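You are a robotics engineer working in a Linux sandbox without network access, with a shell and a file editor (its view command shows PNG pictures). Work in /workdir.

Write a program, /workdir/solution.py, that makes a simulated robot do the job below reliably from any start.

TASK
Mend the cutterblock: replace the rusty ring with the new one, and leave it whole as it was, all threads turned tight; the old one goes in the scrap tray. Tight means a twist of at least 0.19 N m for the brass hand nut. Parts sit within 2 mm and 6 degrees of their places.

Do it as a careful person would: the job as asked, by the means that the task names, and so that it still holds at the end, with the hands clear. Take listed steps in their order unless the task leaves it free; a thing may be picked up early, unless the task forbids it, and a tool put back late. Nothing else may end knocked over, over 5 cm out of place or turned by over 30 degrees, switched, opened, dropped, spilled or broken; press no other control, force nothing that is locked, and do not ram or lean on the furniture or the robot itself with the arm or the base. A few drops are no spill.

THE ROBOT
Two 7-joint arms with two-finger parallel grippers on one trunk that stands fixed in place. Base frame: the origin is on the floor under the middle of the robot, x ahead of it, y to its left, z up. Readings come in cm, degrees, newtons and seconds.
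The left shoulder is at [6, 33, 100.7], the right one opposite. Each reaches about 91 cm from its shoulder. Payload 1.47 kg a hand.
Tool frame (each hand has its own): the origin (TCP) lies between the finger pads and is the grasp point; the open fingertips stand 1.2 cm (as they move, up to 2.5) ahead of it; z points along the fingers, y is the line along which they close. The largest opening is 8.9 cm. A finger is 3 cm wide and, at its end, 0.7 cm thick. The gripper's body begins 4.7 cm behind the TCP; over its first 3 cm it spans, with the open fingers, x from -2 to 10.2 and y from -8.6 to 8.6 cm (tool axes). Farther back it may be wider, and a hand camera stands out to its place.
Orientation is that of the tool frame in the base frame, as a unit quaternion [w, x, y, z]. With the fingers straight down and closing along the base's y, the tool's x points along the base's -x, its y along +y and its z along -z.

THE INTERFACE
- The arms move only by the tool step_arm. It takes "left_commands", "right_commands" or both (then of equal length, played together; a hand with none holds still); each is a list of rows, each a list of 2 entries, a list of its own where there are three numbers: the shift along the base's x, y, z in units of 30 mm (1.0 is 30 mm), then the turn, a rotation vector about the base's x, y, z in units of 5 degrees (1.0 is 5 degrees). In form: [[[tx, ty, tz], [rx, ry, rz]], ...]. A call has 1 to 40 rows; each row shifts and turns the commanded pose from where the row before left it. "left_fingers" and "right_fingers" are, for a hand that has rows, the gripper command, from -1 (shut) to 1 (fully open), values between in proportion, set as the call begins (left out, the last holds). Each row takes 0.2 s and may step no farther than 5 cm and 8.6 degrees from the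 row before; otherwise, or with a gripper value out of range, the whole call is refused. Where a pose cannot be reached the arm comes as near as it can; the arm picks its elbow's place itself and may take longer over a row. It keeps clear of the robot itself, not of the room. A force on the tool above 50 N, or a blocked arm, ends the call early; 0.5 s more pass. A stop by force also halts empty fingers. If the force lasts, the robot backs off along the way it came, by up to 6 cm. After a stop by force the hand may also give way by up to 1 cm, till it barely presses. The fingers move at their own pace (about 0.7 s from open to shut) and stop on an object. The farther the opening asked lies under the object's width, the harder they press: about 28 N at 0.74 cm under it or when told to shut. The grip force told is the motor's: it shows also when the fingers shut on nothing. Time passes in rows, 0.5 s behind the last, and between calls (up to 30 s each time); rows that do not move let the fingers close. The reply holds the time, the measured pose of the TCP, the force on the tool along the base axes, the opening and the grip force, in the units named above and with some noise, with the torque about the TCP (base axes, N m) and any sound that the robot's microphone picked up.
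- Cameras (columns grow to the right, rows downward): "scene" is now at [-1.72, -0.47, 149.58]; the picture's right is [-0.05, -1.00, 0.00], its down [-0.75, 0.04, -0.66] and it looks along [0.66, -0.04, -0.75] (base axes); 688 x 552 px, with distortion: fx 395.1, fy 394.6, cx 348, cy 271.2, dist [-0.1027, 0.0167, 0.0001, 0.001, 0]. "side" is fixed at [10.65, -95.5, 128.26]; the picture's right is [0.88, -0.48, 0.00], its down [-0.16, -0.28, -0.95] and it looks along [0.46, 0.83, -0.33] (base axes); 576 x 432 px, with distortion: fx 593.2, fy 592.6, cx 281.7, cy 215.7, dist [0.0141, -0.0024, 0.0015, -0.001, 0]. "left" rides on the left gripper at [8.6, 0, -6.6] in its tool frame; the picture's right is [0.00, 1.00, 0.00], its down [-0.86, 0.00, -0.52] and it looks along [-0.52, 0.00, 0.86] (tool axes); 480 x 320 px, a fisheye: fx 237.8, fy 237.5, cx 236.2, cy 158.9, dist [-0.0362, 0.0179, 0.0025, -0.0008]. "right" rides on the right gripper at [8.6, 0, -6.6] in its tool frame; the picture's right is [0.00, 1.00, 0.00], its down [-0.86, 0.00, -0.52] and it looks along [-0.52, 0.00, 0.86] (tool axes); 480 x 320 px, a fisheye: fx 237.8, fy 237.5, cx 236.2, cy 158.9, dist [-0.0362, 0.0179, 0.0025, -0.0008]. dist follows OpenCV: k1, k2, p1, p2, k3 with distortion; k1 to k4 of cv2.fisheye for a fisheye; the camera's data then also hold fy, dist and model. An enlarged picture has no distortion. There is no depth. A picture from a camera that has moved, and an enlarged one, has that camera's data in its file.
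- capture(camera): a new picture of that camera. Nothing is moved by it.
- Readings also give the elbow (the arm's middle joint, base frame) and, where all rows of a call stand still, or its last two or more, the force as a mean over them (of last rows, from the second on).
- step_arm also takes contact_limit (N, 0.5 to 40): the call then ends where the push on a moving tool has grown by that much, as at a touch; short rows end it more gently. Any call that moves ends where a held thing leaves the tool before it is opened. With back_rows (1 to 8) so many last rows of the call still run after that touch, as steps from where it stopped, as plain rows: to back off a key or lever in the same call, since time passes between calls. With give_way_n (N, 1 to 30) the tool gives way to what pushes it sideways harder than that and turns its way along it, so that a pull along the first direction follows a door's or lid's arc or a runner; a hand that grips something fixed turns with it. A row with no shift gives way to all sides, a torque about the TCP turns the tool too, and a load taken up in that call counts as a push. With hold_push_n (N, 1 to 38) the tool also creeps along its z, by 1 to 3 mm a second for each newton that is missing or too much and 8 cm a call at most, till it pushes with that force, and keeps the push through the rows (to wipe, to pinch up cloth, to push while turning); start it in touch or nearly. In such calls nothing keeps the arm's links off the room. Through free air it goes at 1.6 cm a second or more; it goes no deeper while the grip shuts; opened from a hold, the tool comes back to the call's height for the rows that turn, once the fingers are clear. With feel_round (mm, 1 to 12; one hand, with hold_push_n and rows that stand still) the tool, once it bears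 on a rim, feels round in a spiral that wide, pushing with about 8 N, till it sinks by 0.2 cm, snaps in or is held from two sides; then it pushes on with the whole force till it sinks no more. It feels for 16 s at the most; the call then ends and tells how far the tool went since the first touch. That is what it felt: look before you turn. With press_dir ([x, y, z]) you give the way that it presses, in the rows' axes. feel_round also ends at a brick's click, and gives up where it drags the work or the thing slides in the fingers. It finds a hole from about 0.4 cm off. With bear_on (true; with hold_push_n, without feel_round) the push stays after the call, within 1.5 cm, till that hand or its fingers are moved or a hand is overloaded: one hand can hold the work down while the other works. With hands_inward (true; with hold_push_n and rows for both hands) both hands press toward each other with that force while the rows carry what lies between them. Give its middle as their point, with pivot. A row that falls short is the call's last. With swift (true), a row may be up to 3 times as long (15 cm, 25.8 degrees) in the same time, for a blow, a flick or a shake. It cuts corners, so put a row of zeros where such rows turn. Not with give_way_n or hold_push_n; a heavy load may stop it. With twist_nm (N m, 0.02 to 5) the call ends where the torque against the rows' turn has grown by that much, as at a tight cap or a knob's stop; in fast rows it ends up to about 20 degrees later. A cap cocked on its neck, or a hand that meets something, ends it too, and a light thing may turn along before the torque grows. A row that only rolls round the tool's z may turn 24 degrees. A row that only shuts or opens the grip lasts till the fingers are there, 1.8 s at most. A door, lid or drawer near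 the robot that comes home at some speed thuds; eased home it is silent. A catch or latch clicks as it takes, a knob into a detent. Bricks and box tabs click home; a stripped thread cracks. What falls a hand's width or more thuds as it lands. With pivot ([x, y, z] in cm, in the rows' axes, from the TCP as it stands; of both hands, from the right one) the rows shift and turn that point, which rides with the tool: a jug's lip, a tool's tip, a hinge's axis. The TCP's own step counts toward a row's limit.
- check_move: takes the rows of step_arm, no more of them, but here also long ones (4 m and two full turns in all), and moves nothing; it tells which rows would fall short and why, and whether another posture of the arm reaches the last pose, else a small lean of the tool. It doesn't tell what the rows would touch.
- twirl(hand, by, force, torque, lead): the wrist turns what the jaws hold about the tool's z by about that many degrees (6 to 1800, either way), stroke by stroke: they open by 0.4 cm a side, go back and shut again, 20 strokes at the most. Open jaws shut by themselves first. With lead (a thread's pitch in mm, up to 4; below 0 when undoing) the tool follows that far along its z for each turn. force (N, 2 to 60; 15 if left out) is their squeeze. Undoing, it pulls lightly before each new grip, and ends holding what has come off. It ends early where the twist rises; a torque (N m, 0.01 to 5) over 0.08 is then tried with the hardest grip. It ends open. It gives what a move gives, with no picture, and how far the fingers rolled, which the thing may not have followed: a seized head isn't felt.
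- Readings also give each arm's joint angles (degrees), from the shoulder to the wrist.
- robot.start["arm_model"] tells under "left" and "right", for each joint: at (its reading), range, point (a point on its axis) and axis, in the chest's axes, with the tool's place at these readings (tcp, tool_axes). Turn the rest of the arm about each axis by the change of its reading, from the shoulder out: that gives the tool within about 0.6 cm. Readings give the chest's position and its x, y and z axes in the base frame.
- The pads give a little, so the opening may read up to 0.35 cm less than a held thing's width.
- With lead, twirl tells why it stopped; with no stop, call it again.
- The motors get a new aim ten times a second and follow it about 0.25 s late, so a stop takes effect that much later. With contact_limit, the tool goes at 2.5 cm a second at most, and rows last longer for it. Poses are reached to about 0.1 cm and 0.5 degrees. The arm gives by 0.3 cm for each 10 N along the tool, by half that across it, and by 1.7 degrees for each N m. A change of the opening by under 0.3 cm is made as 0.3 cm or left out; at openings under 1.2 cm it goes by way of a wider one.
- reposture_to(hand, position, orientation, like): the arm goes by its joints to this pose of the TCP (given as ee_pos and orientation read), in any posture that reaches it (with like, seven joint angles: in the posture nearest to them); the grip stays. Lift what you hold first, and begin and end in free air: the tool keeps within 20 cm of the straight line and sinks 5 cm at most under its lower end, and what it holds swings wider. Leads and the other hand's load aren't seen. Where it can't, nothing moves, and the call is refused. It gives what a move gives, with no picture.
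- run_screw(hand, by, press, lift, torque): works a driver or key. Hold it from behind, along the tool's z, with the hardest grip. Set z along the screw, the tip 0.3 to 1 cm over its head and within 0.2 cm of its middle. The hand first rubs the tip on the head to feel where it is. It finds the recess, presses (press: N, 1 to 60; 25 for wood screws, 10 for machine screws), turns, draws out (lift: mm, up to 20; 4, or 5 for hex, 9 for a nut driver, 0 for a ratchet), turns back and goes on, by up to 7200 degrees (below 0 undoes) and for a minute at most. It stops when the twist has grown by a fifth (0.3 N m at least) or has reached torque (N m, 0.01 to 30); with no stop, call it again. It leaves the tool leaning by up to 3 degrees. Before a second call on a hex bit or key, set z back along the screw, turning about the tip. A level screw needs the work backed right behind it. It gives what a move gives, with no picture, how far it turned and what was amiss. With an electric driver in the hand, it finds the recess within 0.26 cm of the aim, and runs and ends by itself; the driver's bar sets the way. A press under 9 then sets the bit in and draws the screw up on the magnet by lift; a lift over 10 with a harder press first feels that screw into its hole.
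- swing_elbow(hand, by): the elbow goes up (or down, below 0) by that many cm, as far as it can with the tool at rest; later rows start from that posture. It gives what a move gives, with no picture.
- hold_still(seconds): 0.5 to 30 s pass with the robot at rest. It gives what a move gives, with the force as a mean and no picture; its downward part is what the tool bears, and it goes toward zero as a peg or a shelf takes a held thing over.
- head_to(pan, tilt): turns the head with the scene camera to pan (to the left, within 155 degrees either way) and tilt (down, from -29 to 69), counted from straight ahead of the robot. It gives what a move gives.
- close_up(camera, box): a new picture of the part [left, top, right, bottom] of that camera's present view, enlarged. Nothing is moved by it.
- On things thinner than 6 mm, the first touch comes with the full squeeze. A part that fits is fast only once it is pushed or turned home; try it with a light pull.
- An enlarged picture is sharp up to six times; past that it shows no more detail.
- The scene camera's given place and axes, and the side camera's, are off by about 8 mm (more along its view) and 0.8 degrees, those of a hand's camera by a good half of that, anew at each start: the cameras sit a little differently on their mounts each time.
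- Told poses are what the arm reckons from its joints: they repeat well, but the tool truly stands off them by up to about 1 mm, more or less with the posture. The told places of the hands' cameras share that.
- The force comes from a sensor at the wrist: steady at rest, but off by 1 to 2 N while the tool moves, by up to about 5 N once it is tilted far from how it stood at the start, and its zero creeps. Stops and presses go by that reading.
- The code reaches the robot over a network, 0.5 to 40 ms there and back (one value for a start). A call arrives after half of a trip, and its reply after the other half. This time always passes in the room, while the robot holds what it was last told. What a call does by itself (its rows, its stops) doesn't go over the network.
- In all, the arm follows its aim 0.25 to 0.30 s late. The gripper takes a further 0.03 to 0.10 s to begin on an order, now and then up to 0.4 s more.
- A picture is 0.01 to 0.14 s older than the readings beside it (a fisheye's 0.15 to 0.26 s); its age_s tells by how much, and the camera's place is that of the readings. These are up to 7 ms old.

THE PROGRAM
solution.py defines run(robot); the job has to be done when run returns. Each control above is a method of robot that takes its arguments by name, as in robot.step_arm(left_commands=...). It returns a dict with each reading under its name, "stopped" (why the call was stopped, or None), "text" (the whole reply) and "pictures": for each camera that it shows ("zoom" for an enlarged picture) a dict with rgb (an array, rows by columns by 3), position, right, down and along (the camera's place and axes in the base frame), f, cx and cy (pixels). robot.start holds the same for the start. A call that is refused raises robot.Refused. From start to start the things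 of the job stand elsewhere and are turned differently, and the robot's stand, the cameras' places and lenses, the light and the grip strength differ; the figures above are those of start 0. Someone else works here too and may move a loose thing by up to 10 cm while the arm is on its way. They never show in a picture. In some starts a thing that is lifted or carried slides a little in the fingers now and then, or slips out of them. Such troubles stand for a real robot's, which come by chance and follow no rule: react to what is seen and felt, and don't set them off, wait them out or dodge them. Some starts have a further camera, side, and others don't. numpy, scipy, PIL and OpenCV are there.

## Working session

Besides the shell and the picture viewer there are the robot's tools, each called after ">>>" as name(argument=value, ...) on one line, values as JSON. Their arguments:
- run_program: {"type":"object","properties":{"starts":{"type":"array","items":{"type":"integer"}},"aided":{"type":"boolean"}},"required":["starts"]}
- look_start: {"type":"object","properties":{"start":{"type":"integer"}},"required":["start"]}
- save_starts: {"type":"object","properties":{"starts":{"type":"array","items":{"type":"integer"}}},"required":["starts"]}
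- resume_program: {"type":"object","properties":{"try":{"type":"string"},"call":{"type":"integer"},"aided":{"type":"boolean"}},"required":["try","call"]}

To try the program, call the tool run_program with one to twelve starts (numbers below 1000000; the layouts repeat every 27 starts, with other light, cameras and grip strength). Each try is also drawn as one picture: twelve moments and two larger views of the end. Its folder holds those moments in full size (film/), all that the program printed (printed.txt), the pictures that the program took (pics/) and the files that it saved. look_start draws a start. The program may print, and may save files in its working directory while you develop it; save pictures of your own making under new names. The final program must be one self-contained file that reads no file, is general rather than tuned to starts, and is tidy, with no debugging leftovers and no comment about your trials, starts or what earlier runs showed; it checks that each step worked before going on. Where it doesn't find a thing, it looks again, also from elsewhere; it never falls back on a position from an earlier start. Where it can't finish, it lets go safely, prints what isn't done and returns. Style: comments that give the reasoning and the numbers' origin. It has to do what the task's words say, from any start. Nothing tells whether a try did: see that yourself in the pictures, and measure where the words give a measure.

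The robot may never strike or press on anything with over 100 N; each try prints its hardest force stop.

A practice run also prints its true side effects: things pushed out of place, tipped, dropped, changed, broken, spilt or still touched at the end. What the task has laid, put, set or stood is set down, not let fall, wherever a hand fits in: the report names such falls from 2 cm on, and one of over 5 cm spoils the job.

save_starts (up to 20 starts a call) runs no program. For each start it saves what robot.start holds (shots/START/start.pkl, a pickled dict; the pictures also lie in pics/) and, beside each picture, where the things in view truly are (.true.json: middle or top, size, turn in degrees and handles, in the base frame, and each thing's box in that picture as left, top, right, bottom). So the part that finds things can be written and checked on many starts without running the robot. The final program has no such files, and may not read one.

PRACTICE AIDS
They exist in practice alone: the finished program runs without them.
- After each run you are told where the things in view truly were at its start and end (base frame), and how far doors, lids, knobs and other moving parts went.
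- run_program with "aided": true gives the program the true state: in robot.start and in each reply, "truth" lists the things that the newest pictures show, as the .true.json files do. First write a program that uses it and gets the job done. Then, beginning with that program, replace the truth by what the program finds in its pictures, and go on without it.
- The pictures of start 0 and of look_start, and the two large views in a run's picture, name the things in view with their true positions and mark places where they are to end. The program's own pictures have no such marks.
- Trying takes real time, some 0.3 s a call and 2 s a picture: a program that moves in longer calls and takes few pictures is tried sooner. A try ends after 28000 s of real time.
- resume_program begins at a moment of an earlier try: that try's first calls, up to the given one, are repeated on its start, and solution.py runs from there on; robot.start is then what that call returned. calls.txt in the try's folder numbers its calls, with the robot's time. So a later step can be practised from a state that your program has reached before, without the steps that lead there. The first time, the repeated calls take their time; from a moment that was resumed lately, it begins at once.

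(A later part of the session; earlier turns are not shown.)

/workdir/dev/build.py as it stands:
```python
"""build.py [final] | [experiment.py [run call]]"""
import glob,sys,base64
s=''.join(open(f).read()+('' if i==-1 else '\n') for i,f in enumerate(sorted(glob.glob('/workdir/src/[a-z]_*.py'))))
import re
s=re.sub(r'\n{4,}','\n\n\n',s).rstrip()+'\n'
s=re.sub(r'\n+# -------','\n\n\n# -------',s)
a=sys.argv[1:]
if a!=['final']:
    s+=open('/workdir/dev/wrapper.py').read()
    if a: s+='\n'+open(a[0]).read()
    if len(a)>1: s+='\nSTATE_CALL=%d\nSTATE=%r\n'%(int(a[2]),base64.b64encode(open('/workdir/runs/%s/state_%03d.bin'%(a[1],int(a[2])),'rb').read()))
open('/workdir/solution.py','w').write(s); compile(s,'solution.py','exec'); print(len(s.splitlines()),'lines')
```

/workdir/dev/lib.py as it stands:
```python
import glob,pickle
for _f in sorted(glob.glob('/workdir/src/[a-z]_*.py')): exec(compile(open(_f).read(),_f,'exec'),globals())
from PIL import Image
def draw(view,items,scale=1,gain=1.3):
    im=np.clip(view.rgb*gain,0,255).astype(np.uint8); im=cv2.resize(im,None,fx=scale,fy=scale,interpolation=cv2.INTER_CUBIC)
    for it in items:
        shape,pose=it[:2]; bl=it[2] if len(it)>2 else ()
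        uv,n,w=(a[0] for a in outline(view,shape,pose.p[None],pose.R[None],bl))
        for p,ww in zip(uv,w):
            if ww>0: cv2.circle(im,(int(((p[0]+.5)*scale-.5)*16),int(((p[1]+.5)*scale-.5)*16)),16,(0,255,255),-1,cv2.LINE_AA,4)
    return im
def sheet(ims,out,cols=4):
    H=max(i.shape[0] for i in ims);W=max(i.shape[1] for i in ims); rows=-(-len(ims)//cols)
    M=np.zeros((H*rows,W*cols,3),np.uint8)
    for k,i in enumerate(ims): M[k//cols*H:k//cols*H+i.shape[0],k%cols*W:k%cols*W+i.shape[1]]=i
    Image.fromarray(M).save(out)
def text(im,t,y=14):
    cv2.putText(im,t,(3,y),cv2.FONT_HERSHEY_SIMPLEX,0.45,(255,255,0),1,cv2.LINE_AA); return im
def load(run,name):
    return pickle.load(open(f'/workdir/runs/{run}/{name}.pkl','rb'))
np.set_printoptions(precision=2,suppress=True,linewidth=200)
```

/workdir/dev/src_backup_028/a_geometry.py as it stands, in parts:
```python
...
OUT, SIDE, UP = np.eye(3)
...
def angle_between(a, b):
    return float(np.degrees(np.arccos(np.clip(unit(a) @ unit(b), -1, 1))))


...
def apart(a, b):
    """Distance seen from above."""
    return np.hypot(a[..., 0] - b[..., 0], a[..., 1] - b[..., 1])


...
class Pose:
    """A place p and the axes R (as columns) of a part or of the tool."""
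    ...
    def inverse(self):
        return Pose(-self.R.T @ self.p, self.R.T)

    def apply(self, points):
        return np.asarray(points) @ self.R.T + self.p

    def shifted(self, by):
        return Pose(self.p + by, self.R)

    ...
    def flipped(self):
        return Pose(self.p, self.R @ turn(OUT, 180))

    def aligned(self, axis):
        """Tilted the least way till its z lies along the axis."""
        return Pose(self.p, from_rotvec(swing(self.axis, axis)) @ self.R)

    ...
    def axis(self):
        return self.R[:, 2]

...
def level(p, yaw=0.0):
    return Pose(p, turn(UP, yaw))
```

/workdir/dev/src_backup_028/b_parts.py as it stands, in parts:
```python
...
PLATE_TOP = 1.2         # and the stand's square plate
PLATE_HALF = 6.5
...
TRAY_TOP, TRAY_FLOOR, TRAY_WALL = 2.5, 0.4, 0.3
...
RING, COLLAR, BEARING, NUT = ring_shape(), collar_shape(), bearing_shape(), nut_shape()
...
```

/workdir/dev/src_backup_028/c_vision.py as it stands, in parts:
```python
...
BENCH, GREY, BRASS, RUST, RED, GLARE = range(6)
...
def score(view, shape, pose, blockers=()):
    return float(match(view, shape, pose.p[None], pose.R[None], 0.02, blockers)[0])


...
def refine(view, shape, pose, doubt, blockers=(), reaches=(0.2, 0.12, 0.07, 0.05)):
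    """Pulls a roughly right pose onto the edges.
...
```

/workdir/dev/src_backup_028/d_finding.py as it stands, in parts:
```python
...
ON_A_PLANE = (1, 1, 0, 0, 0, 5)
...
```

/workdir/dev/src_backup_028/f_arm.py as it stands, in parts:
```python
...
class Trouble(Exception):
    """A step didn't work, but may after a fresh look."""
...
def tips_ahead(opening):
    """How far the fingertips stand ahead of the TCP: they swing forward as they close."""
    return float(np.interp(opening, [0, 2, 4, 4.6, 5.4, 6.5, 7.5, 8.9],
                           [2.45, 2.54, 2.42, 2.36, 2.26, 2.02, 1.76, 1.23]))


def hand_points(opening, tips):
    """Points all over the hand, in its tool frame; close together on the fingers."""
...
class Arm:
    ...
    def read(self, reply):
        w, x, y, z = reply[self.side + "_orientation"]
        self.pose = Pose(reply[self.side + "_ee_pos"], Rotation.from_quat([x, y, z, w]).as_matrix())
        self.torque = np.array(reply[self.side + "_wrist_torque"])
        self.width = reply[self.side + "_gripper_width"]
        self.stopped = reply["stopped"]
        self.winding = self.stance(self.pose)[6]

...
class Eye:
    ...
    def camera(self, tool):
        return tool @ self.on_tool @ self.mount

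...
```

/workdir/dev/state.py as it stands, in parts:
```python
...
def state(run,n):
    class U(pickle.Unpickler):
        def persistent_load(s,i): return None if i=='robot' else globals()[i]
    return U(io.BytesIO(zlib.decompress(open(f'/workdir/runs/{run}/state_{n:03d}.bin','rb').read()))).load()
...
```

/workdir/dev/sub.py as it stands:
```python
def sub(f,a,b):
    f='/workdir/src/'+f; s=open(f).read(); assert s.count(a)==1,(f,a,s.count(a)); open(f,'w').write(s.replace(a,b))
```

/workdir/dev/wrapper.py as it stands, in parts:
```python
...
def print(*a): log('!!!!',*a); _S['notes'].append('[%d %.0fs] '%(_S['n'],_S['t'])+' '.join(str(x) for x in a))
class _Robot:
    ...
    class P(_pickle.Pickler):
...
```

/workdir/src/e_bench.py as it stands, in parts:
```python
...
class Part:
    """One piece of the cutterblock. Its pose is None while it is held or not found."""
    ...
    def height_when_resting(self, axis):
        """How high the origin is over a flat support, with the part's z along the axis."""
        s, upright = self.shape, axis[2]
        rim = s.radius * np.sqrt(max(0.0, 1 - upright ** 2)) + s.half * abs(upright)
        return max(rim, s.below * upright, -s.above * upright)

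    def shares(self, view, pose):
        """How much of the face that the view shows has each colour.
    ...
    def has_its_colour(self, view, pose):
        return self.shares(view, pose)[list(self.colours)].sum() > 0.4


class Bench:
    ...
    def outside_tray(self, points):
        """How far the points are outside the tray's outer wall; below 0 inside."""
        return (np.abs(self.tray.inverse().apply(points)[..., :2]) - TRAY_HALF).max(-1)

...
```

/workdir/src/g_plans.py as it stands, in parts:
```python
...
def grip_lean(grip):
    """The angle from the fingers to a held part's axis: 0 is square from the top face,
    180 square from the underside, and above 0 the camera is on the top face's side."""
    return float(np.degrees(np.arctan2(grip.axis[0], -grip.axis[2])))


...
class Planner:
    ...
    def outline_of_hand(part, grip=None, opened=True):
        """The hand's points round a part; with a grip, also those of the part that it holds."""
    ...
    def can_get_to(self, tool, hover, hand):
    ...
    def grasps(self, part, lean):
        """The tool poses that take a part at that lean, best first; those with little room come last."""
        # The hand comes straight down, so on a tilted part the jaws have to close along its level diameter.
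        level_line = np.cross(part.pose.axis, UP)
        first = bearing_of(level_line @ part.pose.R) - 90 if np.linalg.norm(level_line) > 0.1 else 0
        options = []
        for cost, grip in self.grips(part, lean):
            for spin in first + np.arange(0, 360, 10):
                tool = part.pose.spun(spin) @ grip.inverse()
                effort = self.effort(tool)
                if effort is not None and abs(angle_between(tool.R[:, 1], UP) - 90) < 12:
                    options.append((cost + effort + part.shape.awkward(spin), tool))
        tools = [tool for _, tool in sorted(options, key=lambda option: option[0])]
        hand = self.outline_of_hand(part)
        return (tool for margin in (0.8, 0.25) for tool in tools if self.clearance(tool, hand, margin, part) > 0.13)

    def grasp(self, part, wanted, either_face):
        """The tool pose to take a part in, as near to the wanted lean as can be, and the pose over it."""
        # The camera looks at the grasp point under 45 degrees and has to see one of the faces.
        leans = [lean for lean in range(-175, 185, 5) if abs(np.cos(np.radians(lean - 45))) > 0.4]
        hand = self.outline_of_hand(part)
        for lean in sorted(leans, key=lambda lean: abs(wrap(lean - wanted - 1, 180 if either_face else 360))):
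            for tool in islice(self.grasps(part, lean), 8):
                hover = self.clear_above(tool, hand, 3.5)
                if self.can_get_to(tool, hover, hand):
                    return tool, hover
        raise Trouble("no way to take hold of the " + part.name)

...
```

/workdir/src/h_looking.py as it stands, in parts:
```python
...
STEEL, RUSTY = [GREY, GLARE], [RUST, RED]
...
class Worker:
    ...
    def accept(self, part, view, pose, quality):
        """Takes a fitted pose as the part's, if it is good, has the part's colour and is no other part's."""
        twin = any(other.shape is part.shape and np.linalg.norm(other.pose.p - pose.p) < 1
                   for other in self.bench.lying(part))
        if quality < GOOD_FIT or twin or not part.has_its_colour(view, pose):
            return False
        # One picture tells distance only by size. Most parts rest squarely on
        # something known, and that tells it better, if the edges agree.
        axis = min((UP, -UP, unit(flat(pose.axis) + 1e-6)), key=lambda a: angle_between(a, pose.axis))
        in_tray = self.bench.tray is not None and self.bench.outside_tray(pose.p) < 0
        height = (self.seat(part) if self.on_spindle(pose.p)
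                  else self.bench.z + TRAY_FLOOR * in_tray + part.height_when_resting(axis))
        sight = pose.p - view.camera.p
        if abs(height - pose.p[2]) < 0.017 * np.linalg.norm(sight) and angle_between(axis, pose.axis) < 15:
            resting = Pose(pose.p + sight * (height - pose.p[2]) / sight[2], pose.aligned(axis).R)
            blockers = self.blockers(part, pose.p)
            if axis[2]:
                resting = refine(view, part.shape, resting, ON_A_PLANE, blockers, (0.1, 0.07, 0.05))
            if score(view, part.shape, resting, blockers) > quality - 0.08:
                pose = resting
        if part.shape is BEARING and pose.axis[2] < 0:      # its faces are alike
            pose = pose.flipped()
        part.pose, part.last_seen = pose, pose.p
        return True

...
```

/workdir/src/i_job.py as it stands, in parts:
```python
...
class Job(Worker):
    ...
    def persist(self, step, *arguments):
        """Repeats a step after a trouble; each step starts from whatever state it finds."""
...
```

```bash
cd /workdir && sed -n 679,830p runs/038_start133/log.txt | cut -c1-200 | grep -v "^   #.* close_up" | head -120; cat dev/multi.py
```

```text
!!!! FOUND ring [  4.18 -10.67   1.1 ] tilt 180 calls 10
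== state 644
PICK ring 0 False (cpu 222)
   #646 989s 15 {'left_fingers': 0.6} [78.12, 10.7, 80.35] F [-0.3, 0.2, -0.1] T [0.01, -0.02, -0.08] w 7.07 J [59, 92, -79, 54, 32, 54, 76] 
      fit inspect ring q 0.83 [78.7  11.41 75.13] yaw -91.9 tilt 179.5 | err [-0.    0.01  0.03] yaw -39.9 true tilt 180 ring (1.9s)
   #650 993s 2  [78.14, 10.85, 80.73] F [-0.2, -0.2, -0.2] T [0.04, 0.0, -0.04] w 7.07 J [59, 92, -79, 54, 32, 54, 75] 
   #651 996s 9 {'contact_limit': 6} [78.15, 10.81, 77.25] F [-0.3, -0.2, 0.1] T [0.01, 0.01, -0.05] w 7.07 J [57, 95, -78, 51, 31, 53, 78] 
   #652 997s 1 {'left_fingers': -1.0} [78.21, 10.88, 77.2] F [-0.4, 0.0, -0.1] T [0.05, -0.01, -0.07] w 5.76 J [57, 95, -78, 51, 31, 53, 78] 
   #653 999s 5 {'contact_limit': 12} [78.21, 10.85, 79.45] F [0.0, 0.0, -2.2] T [-0.02, 0.03, -0.04] w 5.76 J [58, 94, -80, 53, 34, 54, 76] 
      fit measure_grip ring q 0.82 [78.71 11.43 77.38] yaw -91.7 tilt 179.3 | err [0.01 0.02 0.08] yaw -39.7 true tilt 180 ring (0.7s)
SET_DOWN (0, 30, 60, 70, 90, 180) (cpu 226)
   #657 1007s 26  [59.64, 30.57, 83.71] F [0.6, -0.2, -2.1] T [0.12, 0.1, -0.07] w 5.76 J [35, 45, -58, 100, 68, 86, 38] 
   #659 capture left []
      fit measure_grip ring q 0.76 [59.42 28.45 82.83] yaw -5.6 tilt 90.3 | err [-0.   -0.05  0.03] yaw -20.6 true tilt 90 ring (0.7s)
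   #662 1013s 14 {'contact_limit': 5} [59.65, 30.53, 78.46] F [0.4, -0.1, -2.2] T [0.09, 0.07, -0.08] w 5.76 J [32, 49, -54, 101, 71, 82, 35] 
   #663 1016s 17 {'contact_limit': 5} [59.64, 30.57, 77.81] F [0.5, -0.1, -2.0] T [0.11, 0.08, -0.07] w 5.76 J [32, 50, -53, 101, 71, 82, 34] STOP stopped in row 9 (left hand): the force on the tool c
   #664 1017s 1 {'left_fingers': 0.6} [59.65, 30.57, 77.83] F [0.2, -0.3, 0.3] T [0.09, 0.05, -0.05] w 7.1 J [32, 50, -53, 101, 71, 82, 34] 
   #665 1018s 3  [59.64, 30.61, 83.24] F [0.4, 0.1, 0.3] T [0.04, 0.08, -0.06] w 7.1 J [34, 44, -56, 101, 67, 84, 38] 
PICK ring 0 False (cpu 228)
FIND ring (cpu 228)
   #666 1021s 11 {'left_fingers': 1.0} [59.41, 28.91, 101.03] F [0.1, -0.3, -0.5] T [0.05, 0.04, -0.02] w 8.9 J [65, 37, -83, 93, 38, 83, 64] 
   #668 capture left []
      fit examine ring q 0.18 [59.99 27.77 74.62] yaw -112.7 tilt 170.5 | err [ 0.33 -0.33 -2.48] yaw 54.3 true tilt 94 ring (2.0s)
      fit examine ring q 0.71 [59.71 28.17 76.85] yaw -8.3 tilt 93.6 | err [-0.   -0.13 -0.07] yaw -21.3 true tilt 94 ring (5.6s)
   #672 1037s 28 {'left_fingers': 0.6} [59.48, 27.53, 84.02] F [-0.1, 0.0, -0.2] T [0.03, 0.0, -0.04] w 7.07 J [66, 35, -54, 116, -9, 40, -67] 
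      fit inspect ring q 0.66 [59.7  28.32 76.85] yaw -9.2 tilt 94.3 | err [-0.01  0.02 -0.06] yaw -22.2 true tilt 94 ring (2.2s)
FIND ring (cpu 238)
   #675 1043s 10 {'left_fingers': 1.0} [59.61, 27.63, 101.02] F [0.2, -0.1, -0.1] T [0.02, 0.05, -0.03] w 8.9 J [47, 16, -48, 94, 12, 73, -98] 
   #677 capture left []
      fit examine ring q 0.14 [60.76 29.08 74.44] yaw -19.1 tilt 179.0 | err [ 1.06  0.98 -2.66] yaw -32.1 true tilt 94 ring (2.3s)
      fit examine ring q 0.44 [60.2  28.52 76.82] yaw 171.4 tilt 79.3 | err [ 0.52  0.61 -0.05] yaw -21.6 true tilt 94 ring (5.4s)
      fit examine ring q 0.29 [99.59 21.79 75.73] yaw 74.9 tilt 179.7 | err [25.09 -0.21 -1.57] yaw -55.1 true tilt 0 ring (2.0s)
      fit examine ring q 0.33 [94.54 20.04 77.7 ] yaw -152.7 tilt 144.1 | err [19.93 -1.96  0.44] yaw 77.3 true tilt 0 ring (5.5s)
      fit examine ring q 0.30 [104.04  23.31  74.12] yaw -17.9 tilt 179.6 | err [29.54  1.31 -3.18] yaw 32.1 true tilt 0 ring (2.2s)
      fit examine ring q 0.48 [105.59  23.52  76.36] yaw 169.2 tilt 90.2 | err [31.13  1.72 -0.75] yaw 39.2 true tilt 0 ring (5.4s)
   #685 1073s 11  [60.07, 29.02, 82.97] F [0.2, -0.2, -0.1] T [0.05, 0.06, -0.02] w 8.9 J [46, 32, -47, 108, 30, 52, -65] 
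      fit examine ring q 0.12 [60.15 29.65 74.76] yaw -3.0 tilt 179.3 | err [ 0.45  1.54 -2.34] yaw -16.0 true tilt 94 ring (2.3s)
      fit examine ring q 0.13 [59.3  29.21 76.21] yaw 71.2 tilt 147.4 | err [-0.48  1.18 -0.86] yaw 58.2 true tilt 94 ring (6.0s)
   #689 1086s 17  [59.93, 29.04, 83.04] F [0.5, 0.0, -0.2] T [0.01, 0.1, -0.03] w 8.9 J [57, 42, -63, 107, 45, 59, 15] 
      fit examine ring q 0.19 [59.65 27.33 74.17] yaw -29.9 tilt 170.9 | err [-0.06 -0.8  -2.93] yaw -42.9 true tilt 94 ring (2.2s)
      fit examine ring q 0.78 [59.67 28.23 76.86] yaw -9.0 tilt 94.1 | err [-0.04 -0.07 -0.06] yaw -22.0 true tilt 94 ring (5.9s)
   #692 1099s 12 {'left_fingers': 1.0} [69.15, 22.5, 101.01] F [0.4, -0.2, -0.2] T [0.04, 0.08, -0.03] w 8.9 J [40, 50, -64, 56, 44, 94, 71] 
   #694 capture left []
      fit examine ring q 0.15 [59.51 27.98 75.72] yaw -66.2 tilt 178.2 | err [-0.19 -0.11 -1.38] yaw -79.2 true tilt 94 ring (2.2s)
      fit examine ring q 0.55 [60.26 28.08 77.08] yaw -4.4 tilt 91.6 | err [ 0.55 -0.22  0.17] yaw -17.4 true tilt 94 ring (5.8s)
      fit examine ring q 0.21 [100.32  31.59  75.4 ] yaw 41.5 tilt 175.9 | err [25.81  9.59 -1.9 ] yaw -88.5 true tilt 0 ring (1.9s)
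      fit examine ring q 0.44 [96.31 26.55 77.12] yaw -72.4 tilt 129.7 | err [21.66  4.57 -0.11] yaw -22.4 true tilt 0 ring (4.9s)
      fit examine ring q 0.28 [95.29  4.11 77.18] yaw -22.3 tilt 9.1 | err [24.62 -2.47  2.47] yaw 12.7 true tilt 0 ring (1.7s)
      fit examine ring q 0.34 [92.04  4.25 78.86] yaw -98.9 tilt 128.8 | err [21.18 -2.34  3.83] yaw -63.9 true tilt 0 ring (4.7s)
   #701 1131s 30 {'left_fingers': 1.0} [63.42, 4.78, 101.02] F [0.6, 0.4, -0.5] T [-0.04, 0.12, -0.01] w 8.9 J [46, 40, -37, 58, 23, 87, -100] 
   #703 capture left []
      fit examine ring q 0.22 [95.98  5.9  75.4 ] yaw -141.8 tilt 178.9 | err [25.28 -0.7   0.3 ] yaw 73.2 true tilt 0 ring (1.7s)
      fit examine ring q 0.51 [94.77  6.44 75.67] yaw -13.5 tilt 130.5 | err [23.92 -0.13  0.64] yaw 21.5 true tilt 0 ring (4.6s)
   #706 1146s 29 {'left_fingers': 1.0} [66.05, 10.56, 101.05] F [0.1, -0.2, -0.6] T [0.05, 0.04, -0.02] w 8.9 J [50, 50, -64, 55, 44, 94, 71] 
   #708 capture left []
      fit examine ring q 0.18 [96.47  9.58 76.85] yaw -8.1 tilt 179.4 | err [ 21.97 -12.42  -0.45] yaw 41.9 true tilt 0 ring (2.0s)
      fit examine ring q 0.33 [95.47 11.69 75.51] yaw -84.7 tilt 126.4 | err [ 20.82 -10.28  -1.71] yaw -34.7 true tilt 0 ring (4.9s)
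      fit examine ring q 0.20 [95.95  0.38 74.43] yaw -95.3 tilt 177.3 | err [25.24 -6.23 -0.67] yaw -60.3 true tilt 0 ring (1.8s)
      fit examine ring q 0.33 [94.26 -1.7  75.23] yaw -93.6 tilt 130.9 | err [23.41 -8.28  0.2 ] yaw -58.6 true tilt 0 ring (4.5s)
      fit examine ring q 0.24 [96.96  3.65 77.12] yaw -163.9 tilt 175.5 | err [26.25 -2.95  2.02] yaw 51.1 true tilt 0 ring (1.7s)
      fit examine ring q 0.22 [97.9  2.5 77.5] yaw -20.0 tilt 124.6 | err [27.32 -4.2   2.49] yaw 15.0 true tilt 0 ring (5.1s)
   #715 1177s 30 {'left_fingers': 1.0} [55.54, -7.75, 101.04] F [0.3, -0.2, -0.5] T [0.04, 0.07, -0.02] w 8.9 J [57, 39, -32, 58, 20, 86, -99] 
   #717 capture left []
      fit examine ring q 0.20 [78.36 -8.72 74.05] yaw -90.1 tilt 179.4 | err [  7.66 -15.32  -1.05] yaw -55.1 true tilt 0 ring (2.1s)
      fit examine ring q 0.63 [75.3  -9.95 76.43] yaw 72.6 tilt 50.7 | err [  4.76 -16.53   1.66] yaw -72.4 true tilt 0 ring (5.8s)
      fit examine ring q 0.08 [ 49.62 -21.41  75.33] yaw -66.3 tilt 171.2 | err [-21.1  -28.03   0.23] yaw -31.3 true tilt 0 ring (2.1s)
      fit examine ring q 0.22 [ 51.44 -19.58  78.34] yaw 90.9 tilt 89.1 | err [-19.06 -26.17   3.45] yaw -54.1 true tilt 0 ring (5.1s)
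   #723 1198s 12  [51.0, -18.48, 83.03] F [0.5, 0.3, -0.4] T [-0.02, 0.11, -0.02] w 8.9 J [67, 57, -34, 60, 31, 70, -58] 
      fit examine ring q 0.04 [ 53.06 -22.56  77.16] yaw 113.4 tilt 179.6 | err [-17.64 -29.16   2.06] yaw -31.6 true tilt 0 ring (2.0s)
      fit examine ring q 0.15 [ 51.2  -21.69  76.95] yaw 89.0 tilt 88.0 | err [-19.3  -28.29   2.06] yaw -56.0 true tilt 0 ring (5.7s)
   #727 1211s 17  [50.96, -18.51, 83.03] F [0.6, -0.3, -0.2] T [0.06, 0.11, -0.02] w 8.9 J [72, 61, -46, 59, 41, 74, 28] 
      fit examine ring q 0.21 [ 50.08 -16.05  76.71] yaw -22.3 tilt 2.9 | err [-20.63 -22.65   2.01] yaw 12.7 true tilt 0 ring (2.0s)
      fit examine ring q 0.28 [ 52.48 -18.39  75.57] yaw 105.2 tilt 113.2 | err [-18.04 -24.99   0.59] yaw -39.8 true tilt 0 ring (5.4s)
   #730 1224s 20 {'left_fingers': 1.0} [69.39, 24.0, 101.05] F [0.5, -0.2, -0.6] T [0.04, 0.09, -0.02] w 8.9 J [38, 50, -64, 56, 44, 94, 71] 
   #732 capture left []
      fit examine ring q 0.18 [58.77 27.41 73.1 ] yaw -70.2 tilt 164.5 | err [-0.99 -0.68 -3.99] yaw -83.2 true tilt 94 ring (2.0s)
      fit examine ring q 0.63 [59.76 28.2  77.  ] yaw -8.4 tilt 93.6 | err [ 0.05 -0.1   0.09] yaw -21.4 true tilt 94 ring (5.4s)
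      fit examine ring q 0.74 [70.66  6.72 74.96] yaw 145.5 tilt 2.5 | err [-0.04  0.11  0.26] yaw 0.5 true tilt 0 ring (2.0s)
      fit examine ring q 0.09 [70.74  5.83 73.67] yaw 6.5 tilt 14.9 | err [ 0.09 -0.77 -1.04] yaw 41.5 true tilt 0 ring (5.4s)
      fit examine ring q 0.24 [100.63  31.51  75.  ] yaw 81.6 tilt 4.3 | err [26.15  9.51 -1.9 ] yaw -48.4 true tilt 0 ring (2.0s)
      fit examine ring q 0.30 [97.16 30.96 76.75] yaw -73.8 tilt 129.7 | err [22.5   8.98 -0.47] yaw -23.8 true tilt 0 ring (5.0s)
   #740 1255s 24  [70.92, 8.0, 82.96] F [0.4, -0.2, -0.5] T [0.05, 0.09, -0.02] w 8.9 J [39, 61, -38, 53, 34, 74, -58] 
      fit examine ring q 0.30 [70.72  6.6  74.57] yaw 144.4 tilt 1.2 | err [ 0.02 -0.   -0.13] yaw -0.6 true tilt 0 ring (1.8s)
      fit examine ring q 0.55 [70.71  6.54 74.7 ] yaw 145.2 tilt 0.6 | err [ 0.01 -0.06 -0.  ] yaw 0.2 true tilt 0 ring (4.8s)
   #744 1267s 17  [71.05, 7.99, 83.09] F [0.4, -0.3, -0.5] T [0.06, 0.08, -0.02] w 8.9 J [42, 65, -48, 51, 44, 77, 28] 
      fit examine ring q 0.72 [70.69  6.55 74.79] yaw 144.9 tilt 0.7 | err [-0.01 -0.05  0.09] yaw -0.1 true tilt 0 ring (1.8s)
      fit examine ring q 0.72 [70.69  6.55 74.79] yaw 145.0 tilt 0.8 | err [-0.01 -0.05  0.09] yaw -0.0 true tilt 0 ring (4.6s)
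   #747 1279s 19 {'left_fingers': 1.0} [66.56, 39.5, 101.07] F [0.5, 0.1, -0.4] T [-0.01, 0.1, -0.02] w 8.9 J [24, 34, -45, 72, 24, 83, -103] 
   #749 capture left []
      fit examine ring q 0.14 [59.79 27.06 74.54] yaw -58.1 tilt 167.4 | err [ 0.07 -1.08 -2.56] yaw -71.1 true tilt 94 ring (1.9s)
      fit examine ring q 0.48 [60.52 28.14 77.44] yaw -0.2 tilt 89.2 | err [ 0.82 -0.16  0.54] yaw -13.2 true tilt 94 ring (5.2s)
      fit examine ring q 0.25 [100.14  31.52  75.9 ] yaw 83.4 tilt 1.8 | err [25.65  9.51 -1.  ] yaw -46.6 true tilt 0 ring (1.8s)
      fit examine ring q 0.48 [98.   30.29 75.52] yaw -142.8 tilt 125.6 | err [23.35  8.32 -1.69] yaw 87.2 true tilt 0 ring (5.1s)
   #754 1302s 28 {'left_fingers': 1.0} [69.8, 39.28, 100.98] F [-0.1, -0.3, -0.5] T [0.05, 0.0, -0.02] w 8.9 J [25, 51, -67, 56, 46, 95, 70] 
   #756 capture left []
      fit examine ring q 0.24 [59.66 27.93 76.31] yaw 78.3 tilt 14.2 | err [ 0.   -0.19 -0.4 ] yaw 65.3 true tilt 94 ring (2.2s)
      fit examine ring q 0.82 [59.72 28.18 76.94] yaw -8.7 tilt 93.8 | err [-0.   -0.11  0.03] yaw -21.7 true tilt 94 ring (4.6s)
      fit examine ring q 0.18 [74.15 25.67 75.03] yaw -160.9 tilt 179.2 | err [-0.35  3.67 -2.27] yaw 69.1 true tilt 0 ring (1.7s)
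      fit examine ring q 0.43 [76.96 27.71 73.62] yaw -133.4 tilt 58.0 | err [ 2.45  5.55 -3.38] yaw -83.4 true tilt 0 ring (4.8s)
   #762 1324s 24  [74.95, 28.42, 85.4] F [0.5, -0.4, -0.2] T [0.07, 0.11, -0.02] w 8.9 J [23, 61, -43, 53, 37, 77, -59] 
      fit examine ring q 0.03 [73.79 25.81 77.81] yaw 156.0 tilt 179.0 | err [-0.71  3.81  0.51] yaw 26.0 true tilt 0 ring (1.9s)
      fit examine ring q 0.23 [73.29 27.   77.26] yaw 175.6 tilt 69.3 | err [-1.22  5.19  0.23] yaw 45.6 true tilt 0 ring (5.4s)
   #766 1337s 21  [74.96, 28.51, 85.56] F [0.3, -0.2, -0.9] T [0.04, 0.07, -0.02] w 8.9 J [27, 63, -52, 54, 46, 79, 27] 
      fit examine ring q 0.15 [76.8  26.06 76.05] yaw 63.7 tilt 3.2 | err [ 2.29  4.05 -0.85] yaw -66.3 true tilt 0 ring (2.1s)
      fit examine ring q 0.22 [75.11 28.44 77.71] yaw 124.8 tilt 108.4 | err [0.61 6.63 0.54] yaw -5.2 true tilt 0 ring (5.2s)
   #769 1350s 20 {'left_fingers': 1.0} [65.65, 55.98, 100.99] F [0.5, -0.4, -0.5] T [0.06, 0.1, -0.02] w 8.9 J [3, 43, -46, 58, 29, 88, -103] 
   #771 capture left []
      fit examine ring q 0.06 [71.81 75.52 76.2 ] yaw 109.0 tilt 178.3 | err [12.11 47.43 -0.9 ] yaw -84.0 true tilt 94 ring (1.9s)
      fit examine ring q 0.23 [69.07 73.26 75.94] yaw -49.4 tilt 127.1 | err [ 9.37 45.   -1.08] yaw -62.4 true tilt 94 ring (5.9s)
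   #774 1364s 16 {'left_fingers': 1.0} [74.45, 21.97, 93.04] F [0.4, -0.1, -0.3] T [0.03, 0.09, -0.02] w 8.9 J [21, 58, -33, 39, 28, 87, -98] 
      fit find_on_spindle ring q 0.72 [74.49 21.96 82.53] yaw 30.2 tilt 0.4 | err [-0.01 -0.04  0.03] yaw 0.2 true tilt 0 rusty ring (1.7s)
      fit find_on_spindle ring q 0.23 [73.5  18.62 89.25] yaw -114.9 tilt 142.3 | err [-0.88 -3.36  6.39] yaw 35.1 true tilt 0 rusty ring (5.1s)
!!!! Stopped: the ring is nowhere to be seen on the bench
== state 778
BACK_OFF (cpu 449)
   #779 1373s 1 {'contact_limit': 12} [74.45, 21.97, 93.04] F [0.4, -0.1, -0.3] T [0.03, 0.09, -0.01] w 8.9 J [21, 58, -33, 39, 28, 87, -98] 
   #780 1378s 20 {'left_fingers': 1.0} [48.03, 37.01, 105.69] F [0.4, -0.2, -0.5] T [0.03, 0.09, -0.02] w 8.9 J [59, -21, -54, 113, -17, 80, 14] 
"""multi.py run:pic run:pic ... [cols]"""
import sys
exec(open('/workdir/dev/views.py').read().split("if __name__")[0])
ims=[]; args=[a for a in sys.argv[1:] if ':' in a]; rest=[int(a) for a in sys.argv[1:] if ':' not in a]
cols=rest[0] if rest else 4; size=rest[1] if len(rest)>1 else 480
for a in args:
    run,ns=a.split(':'); run=run.replace('_','_start') if 'start' not in run else run; F=fits(run)
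    for n in map(int,ns.split(',')):
        fs=[f for f in F if f['pic']==n]
        if fs:
            im=draw(view_of(run,fs[0]),[(SH[f['shape']],Pose(*f['pose']),blockers_of(f)) for f in fs],1,1.2); t=' '.join('%s %.2f'%(f['shape'],f['q']) for f in fs)
        else: im=np.array(Image.open(picfile(run,n)).convert('RGB')); t=''
        k=min(1,size/max(im.shape[:2])); ims.append(text(cv2.resize(im,None,fx=k,fy=k,interpolation=cv2.INTER_AREA),'%s:%d %s'%(run.split('start')[1],n,t)))
sheet(ims,'/tmp/a.png',min(cols,len(ims)))
```

```bash
cd /workdir && python3 dev/multi.py 038_133:670,674,691,758 4 400; cat dev/views.py | head -40
```

```text
"""views.py run [pic numbers...] : the program's pictures with the fitted outlines"""
import sys,os,json
exec(open('/workdir/dev/lib.py').read())
SH=dict(ring=RING,collar=COLLAR,bearing=BEARING,nut=NUT)
def fits(run): return pickle.load(open(f'/workdir/runs/{run}/fits.pkl','rb'))
def picfile(run,n):
    order=eval(open(f'/workdir/runs/{run}/order.txt').read())
    files=sorted((f for f in glob.glob(f'/workdir/runs/{run}/pics/*.png') if not os.path.basename(f).startswith('000_')),key=lambda f:int(os.path.basename(f).split('_')[0]))
    return files[len(files)-len(order)+order.index(n)]
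def view_of(run,f):
    v=View(dict(f['data'],rgb=np.array(Image.open(picfile(run,f['pic'])).convert('RGB')))); v.camera=Pose(*f['camera']); v.bench_tone=f['tone']; return v
def blockers_of(f): return [(Pose(*b[0]),)+b[1:] for b in f['blockers']]
if __name__=='__main__':
    run=sys.argv[1]; F=fits(run); ims=[]
    nums=[int(a) for a in sys.argv[2:]] or sorted({f['pic'] for f in F})
    for n in nums:
        fs=[f for f in F if f['pic']==n]
        if fs:
            im=draw(view_of(run,fs[0]),[(SH[f['shape']],Pose(*f['pose']),blockers_of(f)) for f in fs],1,1.2)
            t='%d '%n+' '.join('%s %.2f'%(f['shape'],f['q']) for f in fs)
        else: im=np.array(Image.open(picfile(run,n)).convert('RGB')); t=str(n)
        k=min(1,(480 if len(nums)<=12 else 320)/max(im.shape[:2])); ims.append(text(cv2.resize(im,None,fx=k,fy=k,interpolation=cv2.INTER_AREA),t))
    sheet(ims,'/tmp/a.png',min(len(ims),4 if len(nums)<=12 else 6))
```

View /tmp/a.png

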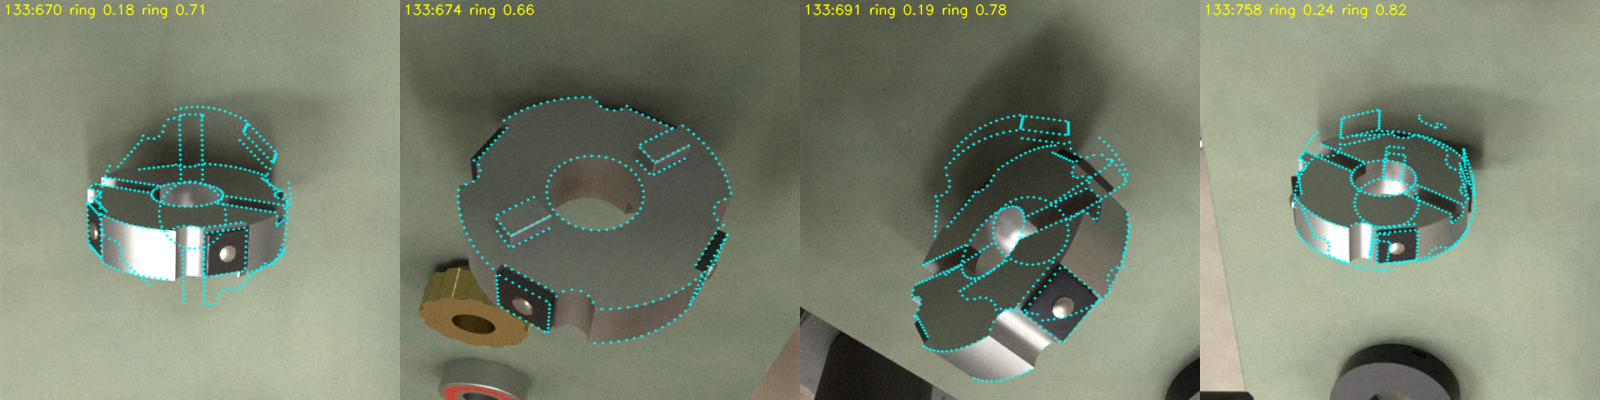

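```bash
cd /workdir && cp -r src dev/src_backup_038 && python3 - <<'E'
exec(open('/workdir/dev/sub.py').read())
sub('e_bench.py','''        return self.shares(view, pose)[list(self.colours)].sum() > 0.4
''','''        # A bright ring that stands on its edge mirrors the bench.
        mirrors = self.shape is RING and GREY in self.colours and 45 < pose.tilt < 135
        return self.shares(view, pose)[self.colours + [BENCH] * mirrors].sum() > 0.4
''')
sub('h_looking.py','''        sight = pose.p - view.camera.p
        if abs(height - pose.p[2]) < 0.017 * np.linalg.norm(sight) and angle_between(axis, pose.axis) < 15:
            resting = Pose(pose.p + sight * (height - pose.p[2]) / sight[2], pose.aligned(axis).R)
            blockers = self.blockers(part, pose.p)
            if axis[2]:
                resting = refine(view, part.shape, resting, ON_A_PLANE, blockers, (0.1, 0.07, 0.05))
            if score(view, part.shape, resting, blockers) > quality - 0.08:
                pose = resting
''','''        sight = pose.p - view.camera.p
        if abs(height - pose.p[2]) < 0.017 * np.linalg.norm(sight) and angle_between(axis, pose.axis) < 15:
            resting = Pose(pose.p + sight * (height - pose.p[2]) / sight[2], pose.aligned(axis).R)
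            blockers = self.blockers(part, pose.p)
            if axis[2]:
                resting = refine(view, part.shape, resting, ON_A_PLANE, blockers, (0.1, 0.07, 0.05))
            if score(view, part.shape, resting, blockers) > quality - 0.08:
                pose = resting
        # In no case does it reach into the bench.
        sunk = self.bench.z + part.height_when_resting(pose.axis) - pose.p[2]
        pose = pose.shifted(sight * max(sunk, 0) / sight[2])
''')
sub('g_plans.py','''        hand = self.outline_of_hand(part)
        for lean in sorted(leans,''','''        hand = self.outline_of_hand(part)
        on_its_way = np.vstack([hand, hand_points(self.arm.width, tips_ahead(self.arm.width))])
        for lean in sorted(leans,''')
sub('g_plans.py','''                if self.can_get_to(tool, hover, hand):
                    return tool, hover
        raise Trouble("no way to take hold of the " + part.name)''','''                if self.can_get_to(tool, hover, on_its_way):
                    return tool, hover
        part.pose = None        # it will be looked at anew, and so will what lies round it
        raise Trouble("no way to take hold of the " + part.name)''')
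E
grep -n "RUSTY\|STEEL\|\[BRASS" src/*.py | head -20
cat > /tmp/cover.py <<'E'
exec(open('/workdir/dev/state.py').read())
from multiprocessing import Pool
import sys
def one(a):
    run,n,shape,flip,xs=a
    job=state(run,n); job.arm.could_play=lambda p:True
    b=job.bench; b.parts=[]
    part=Part('x',globals()[shape],STEEL); b.parts.append(part)
    out=[]
    for x in xs:
        for y in np.arange(-20,56,2.5):
            p=np.array([x,y,0.]); off=np.abs(b.stand.inverse().apply(p)[:2]).max()
            r=part.shape.radius
            if apart(p,b.stand.p)<2.9+r or abs(b.outside_tray(p))<r: out.append((x,y,2)); continue
            if off<PLATE_HALF: z=PLATE_TOP
            elif off<PLATE_HALF+r: out.append((x,y,2)); continue
            else: z=TRAY_FLOOR*(b.outside_tray(p)<0)
            p[2]=b.z+z+part.height_when_resting(-UP if flip else UP)
            part.pose=level(p).flipped() if flip else level(p)
            try: job.plan.grasp(part,0,False); out.append((x,y,1))
            except Trouble: out.append((x,y,0))
    return out
if __name__=='__main__':
    X=np.arange(50,88,2.5)
    with Pool(4) as P:
        for run,n,shape,flip in (('038_start128',180,'NUT',0),('038_start128',180,'RING',1),('038_start124',224,'BEARING',0)):
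            R=sum(P.map(one,[(run,n,shape,flip,[x]) for x in X]),[])
            print(run,shape,flip)
            for x in X[::-1]: print('%5.1f '%x+''.join('X.o'[v] for xx,y,v in R[::-1] if xx==x))
E
nproc; time python3 /tmp/cover.py
```

```text
src/h_looking.py:6:STEEL, RUSTY = [GREY, GLARE], [RUST, RED]
src/h_looking.py:273:        nut = Part("nut", NUT, [BRASS, GLARE], level(place + UP * (NUT_TOP - NUT.half)))
src/h_looking.py:316:        new = Part("new ring", RING, STEEL)
src/i_job.py:217:        return ring.shares(view, ring.pose)[RUSTY].sum() > 0.4
src/i_job.py:229:        bearing = self.uncover(nut, "bearing", BEARING, RUSTY)
src/i_job.py:233:        collar = self.uncover(bearing, "collar", COLLAR, STEEL)
src/i_job.py:235:        ring = self.uncover(collar, "ring", RING, STEEL + RUSTY)
src/i_job.py:242:            beneath = self.uncover(ring, "ring", RING, STEEL + RUSTY)
src/i_job.py:244:                ring.name, ring.colours = "rusty ring", RUSTY
src/i_job.py:246:            ring.colours = STEEL
2
038_start128 NUT 0
 87.5 .......................XXXXXXXX
 85.0 .........................XXXXXX
 82.5 ...........................XXXX
 80.0 ............................XXX
 77.5 ............ooooooo...........X
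 75.0 ............o.XXX.o............
 72.5 ............o.oooXo............
 70.0 ............o.ooooo............
 67.5 ............o.ooooo........oo..
 65.0 ............o..oo.o....ooooooo.
 62.5 ............ooooooo....ooo.Xoo.
 60.0 .......................oo...oo.
 57.5 .......................oo....o.
 55.0 ........................ooooooo
 52.5 ........................oooo...
 50.0 ...............................
038_start128 RING 1
 87.5 ......................XXXXXXXXX
 85.0 .........................XXXXXX
 82.5 ...........................XXXX
 80.0 ............................XXX
 77.5 ............ooooooo...........X
 75.0 ............o.XoXXo............
 72.5 ............o.ooooo............
 70.0 ............ooooooo............
 67.5 ............o.ooooo......ooooo.
 65.0 ............o.ooo.o...oooooooo.
 62.5 ............ooooooo....oooo.oo.
 60.0 .......................ooX..oo.
 57.5 .......................oo...ooo
 55.0 .......................oooooooo
 52.5 .......................oooooo..
 50.0 ........................o......
038_start124 BEARING 0
 87.5 ...................XXXXXXXXXXXX
 85.0 ......................XXXXXXXXX
 82.5 ..........................XXXXX
 80.0 .....................X......XXX
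 77.5 ................ooooooo.......X
 75.0 ................o.XXXXo........
 72.5 ................o.oooXo........
 70.0 ................o.ooooo.....oo.
 67.5 ................o.ooooo.oooooo.
 65.0 ................o..oo.o.oooooo.
 62.5 ................ooooooo.ooX..o.
 60.0 ........................oo...oo
 57.5 .........................o..Xoo
 55.0 .........................oooooo
 52.5 .........................oooo..
 50.0 ...............................
real	4m53.138s
user	9m21.948s
sys	0m0.267s
```

```bash
cd /workdir && cat > dev/e_refetch.py <<'E'
def experiment(job):
    part=job.args[0]
    job.persist(job.fetch,part); print('HELD',part.name,'lean %.0f'%grip_lean(job.grip)); job.persist(job.park,part); print('PARKED',part.pose.p,part.pose.tilt)
E
python3 dev/build.py dev/e_refetch.py 038_start133 644
```

```text
2034 lines
```

>>> resume_program(try="038_start133", call=644, aided=true)

```text
start 133: the program ran to its end; ended at 1095 s after 72 calls; force stops 0; side effects: sh nut was dropped, not set down; sh bearing was dropped, not set down; sh ring5 was dropped, not set down; picture: runs/039_start133/film.png
truly, at the start (base frame, cm): ring middle [74.5, 22.0, 77.1], turned -70.0 degrees; ring middle [74.5, 22.0, 78.5], turned -50.0 degrees; ring middle [74.5, 22.0, 79.9], turned -30.0 degrees; ring middle [74.5, 22.0, 81.3], turned -10.0 degrees; ring middle [70.7, 6.6, 74.9], turned 125.0 degrees; ring middle [74.5, 22.0, 84.1], turned 30.0 degrees; top collar middle [74.5, 22.0, 85.2], turned 50.0 degrees; guide bearing middle [74.5, 22.0, 86.5], turned -90.0 degrees; brass hand nut middle [74.5, 22.0, 88.1], turned -90.0 degrees; rusty ring middle [74.5, 22.0, 82.7], turned 10.0 degrees; scrap tray top [81.3, -8.2, 74.4], turned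 -83.0 degrees
truly, at the end (base frame, cm): ring middle [74.5, 22.0, 77.1], turned -70.0 degrees; ring middle [74.5, 22.0, 78.5], turned -50.0 degrees; ring middle [74.5, 22.0, 79.9], turned -30.0 degrees; ring middle [74.5, 22.0, 81.3], turned -10.0 degrees; ring middle [70.7, 6.6, 74.9], turned 125.0 degrees; ring middle [74.5, 40.5, 74.9], turned -166.0 degrees; top collar middle [59.0, 17.1, 74.6], turned -113.0 degrees; guide bearing middle [66.0, 48.1, 74.7], turned 150.0 degrees; brass hand nut middle [64.5, 37.7, 74.8], turned 93.0 degrees; rusty ring middle [74.5, 22.0, 82.7], turned 10.0 degrees; scrap tray top [81.3, -8.2, 74.4], turned -83.0 degrees; setting stand middle [74.5, 22.0, 81.2], turned -90.0 degrees; leaflet middle [105.5, 12.3, 87.3], turned -97.0 degrees; grooved post middle [63.5, -50.5, 82.3], turned -90.0 degrees
[706 1082s] HELD ring lean -0
[716 1095s] PARKED [74.45 40.48 74.68] 0.5728855292069805
calls 716 robot 1095 s real 122 s cpu 29 s
```

```bash
cd /workdir && python3 dev/build.py dev/e_refetch.py 038_start130 675
```

```text
2034 lines
```

>>> resume_program(try="038_start130", call=675, aided=true)

```text
start 130: the program ran to its end; ended at 1246 s after 72 calls; force stops 0; side effects: sh nut was dropped, not set down; sh bearing was dropped, not set down; picture: runs/040_start130/film.png
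truly, at the start (base frame, cm): ring middle [69.5, 22.0, 77.1], turned -70.0 degrees; ring middle [69.5, 22.0, 78.5], turned -50.0 degrees; ring middle [69.5, 22.0, 79.9], turned -30.0 degrees; ring middle [69.5, 22.0, 81.3], turned -10.0 degrees; ring middle [69.8, 6.3, 74.9], turned 73.0 degrees; ring middle [69.5, 22.0, 84.1], turned 30.0 degrees; top collar middle [69.5, 22.0, 85.2], turned 50.0 degrees; guide bearing middle [69.5, 22.0, 86.5], turned -90.0 degrees; brass hand nut middle [69.5, 22.0, 88.1], turned -90.0 degrees; rusty ring middle [69.5, 22.0, 82.7], turned 10.0 degrees; scrap tray top [57.9, -5.4, 74.4], turned -101.0 degrees; scrap tray middle [57.9, -5.4, 75.2], turned -101.0 degrees
truly, at the end (base frame, cm): ring middle [69.5, 22.0, 77.1], turned -70.0 degrees; ring middle [69.5, 22.0, 78.5], turned -50.0 degrees; ring middle [69.5, 22.0, 79.9], turned -30.0 degrees; ring middle [69.5, 22.0, 81.3], turned -10.0 degrees; ring middle [69.8, 6.3, 74.9], turned 73.0 degrees; ring middle [69.5, 22.0, 84.1], turned 30.0 degrees; top collar middle [56.0, 33.5, 74.6], turned 35.0 degrees; guide bearing middle [56.6, 45.0, 74.7], turned -57.0 degrees; brass hand nut middle [65.5, 38.4, 74.8], turned 169.0 degrees; rusty ring middle [69.5, 22.0, 82.7], turned 10.0 degrees; scrap tray top [58.0, -6.3, 74.4], turned -101.0 degrees; setting stand middle [69.5, 22.0, 81.2], turned -90.0 degrees; scrap tray middle [58.0, -6.3, 75.2], turned -101.0 degrees; grooved post middle [58.5, -50.5, 82.3], turned -90.0 degrees; grooved post middle [58.5, -55.5, 82.3], turned 0.0 degrees; grooved post middle [58.5, -60.5, 82.3], turned 90.0 degrees
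[737 1231s] HELD collar lean -0
[747 1246s] PARKED [55.96 33.53 74.56] 0.12321108804809629
calls 747 robot 1246 s real 114 s cpu 21 s
```

```bash
cd /workdir && python3 dev/build.py dev/e_refetch.py 038_start129 295
```

```text
2034 lines
```

>>> resume_program(try="038_start129", call=295, aided=true)

```text
start 129: the program ran to its end; ended at 641 s after 34 calls; force stops 0; side effects: sh bearing is still touched; picture: runs/041_start129/film.png
truly, at the start (base frame, cm): ring middle [69.5, 22.0, 77.1], turned -70.0 degrees; ring middle [69.5, 22.0, 78.5], turned -50.0 degrees; ring middle [69.5, 22.0, 79.9], turned -30.0 degrees; ring middle [69.5, 22.0, 81.3], turned -10.0 degrees; ring middle [55.7, -1.5, 74.9], turned -89.0 degrees; ring middle [69.5, 22.0, 84.1], turned 30.0 degrees; top collar middle [69.5, 22.0, 85.2], turned 50.0 degrees; guide bearing middle [69.5, 22.0, 86.5], turned -90.0 degrees; brass hand nut middle [69.5, 22.0, 88.1], turned -90.0 degrees; rusty ring middle [69.5, 22.0, 82.7], turned 10.0 degrees; scrap tray top [69.2, 0.2, 74.4], turned -17.0 degrees; setting stand middle [69.5, 22.0, 81.2], turned -90.0 degrees
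truly, at the end (base frame, cm): ring middle [69.5, 22.0, 77.1], turned -70.0 degrees; ring middle [69.5, 22.0, 78.5], turned -50.0 degrees; ring middle [69.5, 22.0, 79.9], turned -30.0 degrees; ring middle [69.5, 22.0, 81.3], turned -10.0 degrees; ring middle [55.7, -1.5, 74.9], turned -89.0 degrees; ring middle [69.5, 22.0, 84.1], turned 30.0 degrees; top collar middle [69.5, 22.0, 85.2], turned 50.0 degrees; guide bearing middle [83.2, 5.7, 76.2], turned -62.0 degrees; brass hand nut middle [61.6, 38.5, 74.8], turned 165.0 degrees; rusty ring middle [69.5, 22.0, 82.7], turned 10.0 degrees; scrap tray top [68.8, -0.8, 74.4], turned -11.0 degrees; scrap tray middle [68.8, -0.8, 75.2], turned -11.0 degrees; leaflet middle [96.4, 17.5, 87.3], turned -95.0 degrees; setting stand middle [69.5, 22.0, 81.2], turned -90.0 degrees; grooved post middle [58.5, -50.5, 82.3], turned -90.0 degrees; grooved post middle [58.5, -55.5, 82.3], turned 0.0 degrees
[307 520s] Trying again: there is no place for the bearing
[310 535s] Trying again: there is no place for the bearing
[313 552s] Trying again: there is no place for the bearing
[316 566s] Trying again: there is no place for the bearing
[319 581s] Trying again: there is no place for the bearing
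[322 596s] Trying again: there is no place for the bearing
[325 611s] Trying again: there is no place for the bearing
[328 626s] Trying again: there is no place for the bearing
PARKED',part.pose.p,part.pose.tilt)
    ~~~~~~~~~~~^^^^^^^^^^^^^^^^
  File "solution.py", line 2010, in _p
    s.args=a; open('state_%03d.bin'%_S['n'],'wb').write(_dump(s)); log('== state',_S['n']); return _persist(s,step,*a)
                                                                                                   ~~~~~~~~^^^^^^^^^^^
  File "solution.py", line 1509, in persist
    raise Stuck("the same step failed again and again")
<run_path>.Stuck: the same step failed again and again

calls 329 robot 641 s real 192 s cpu 111 s
```

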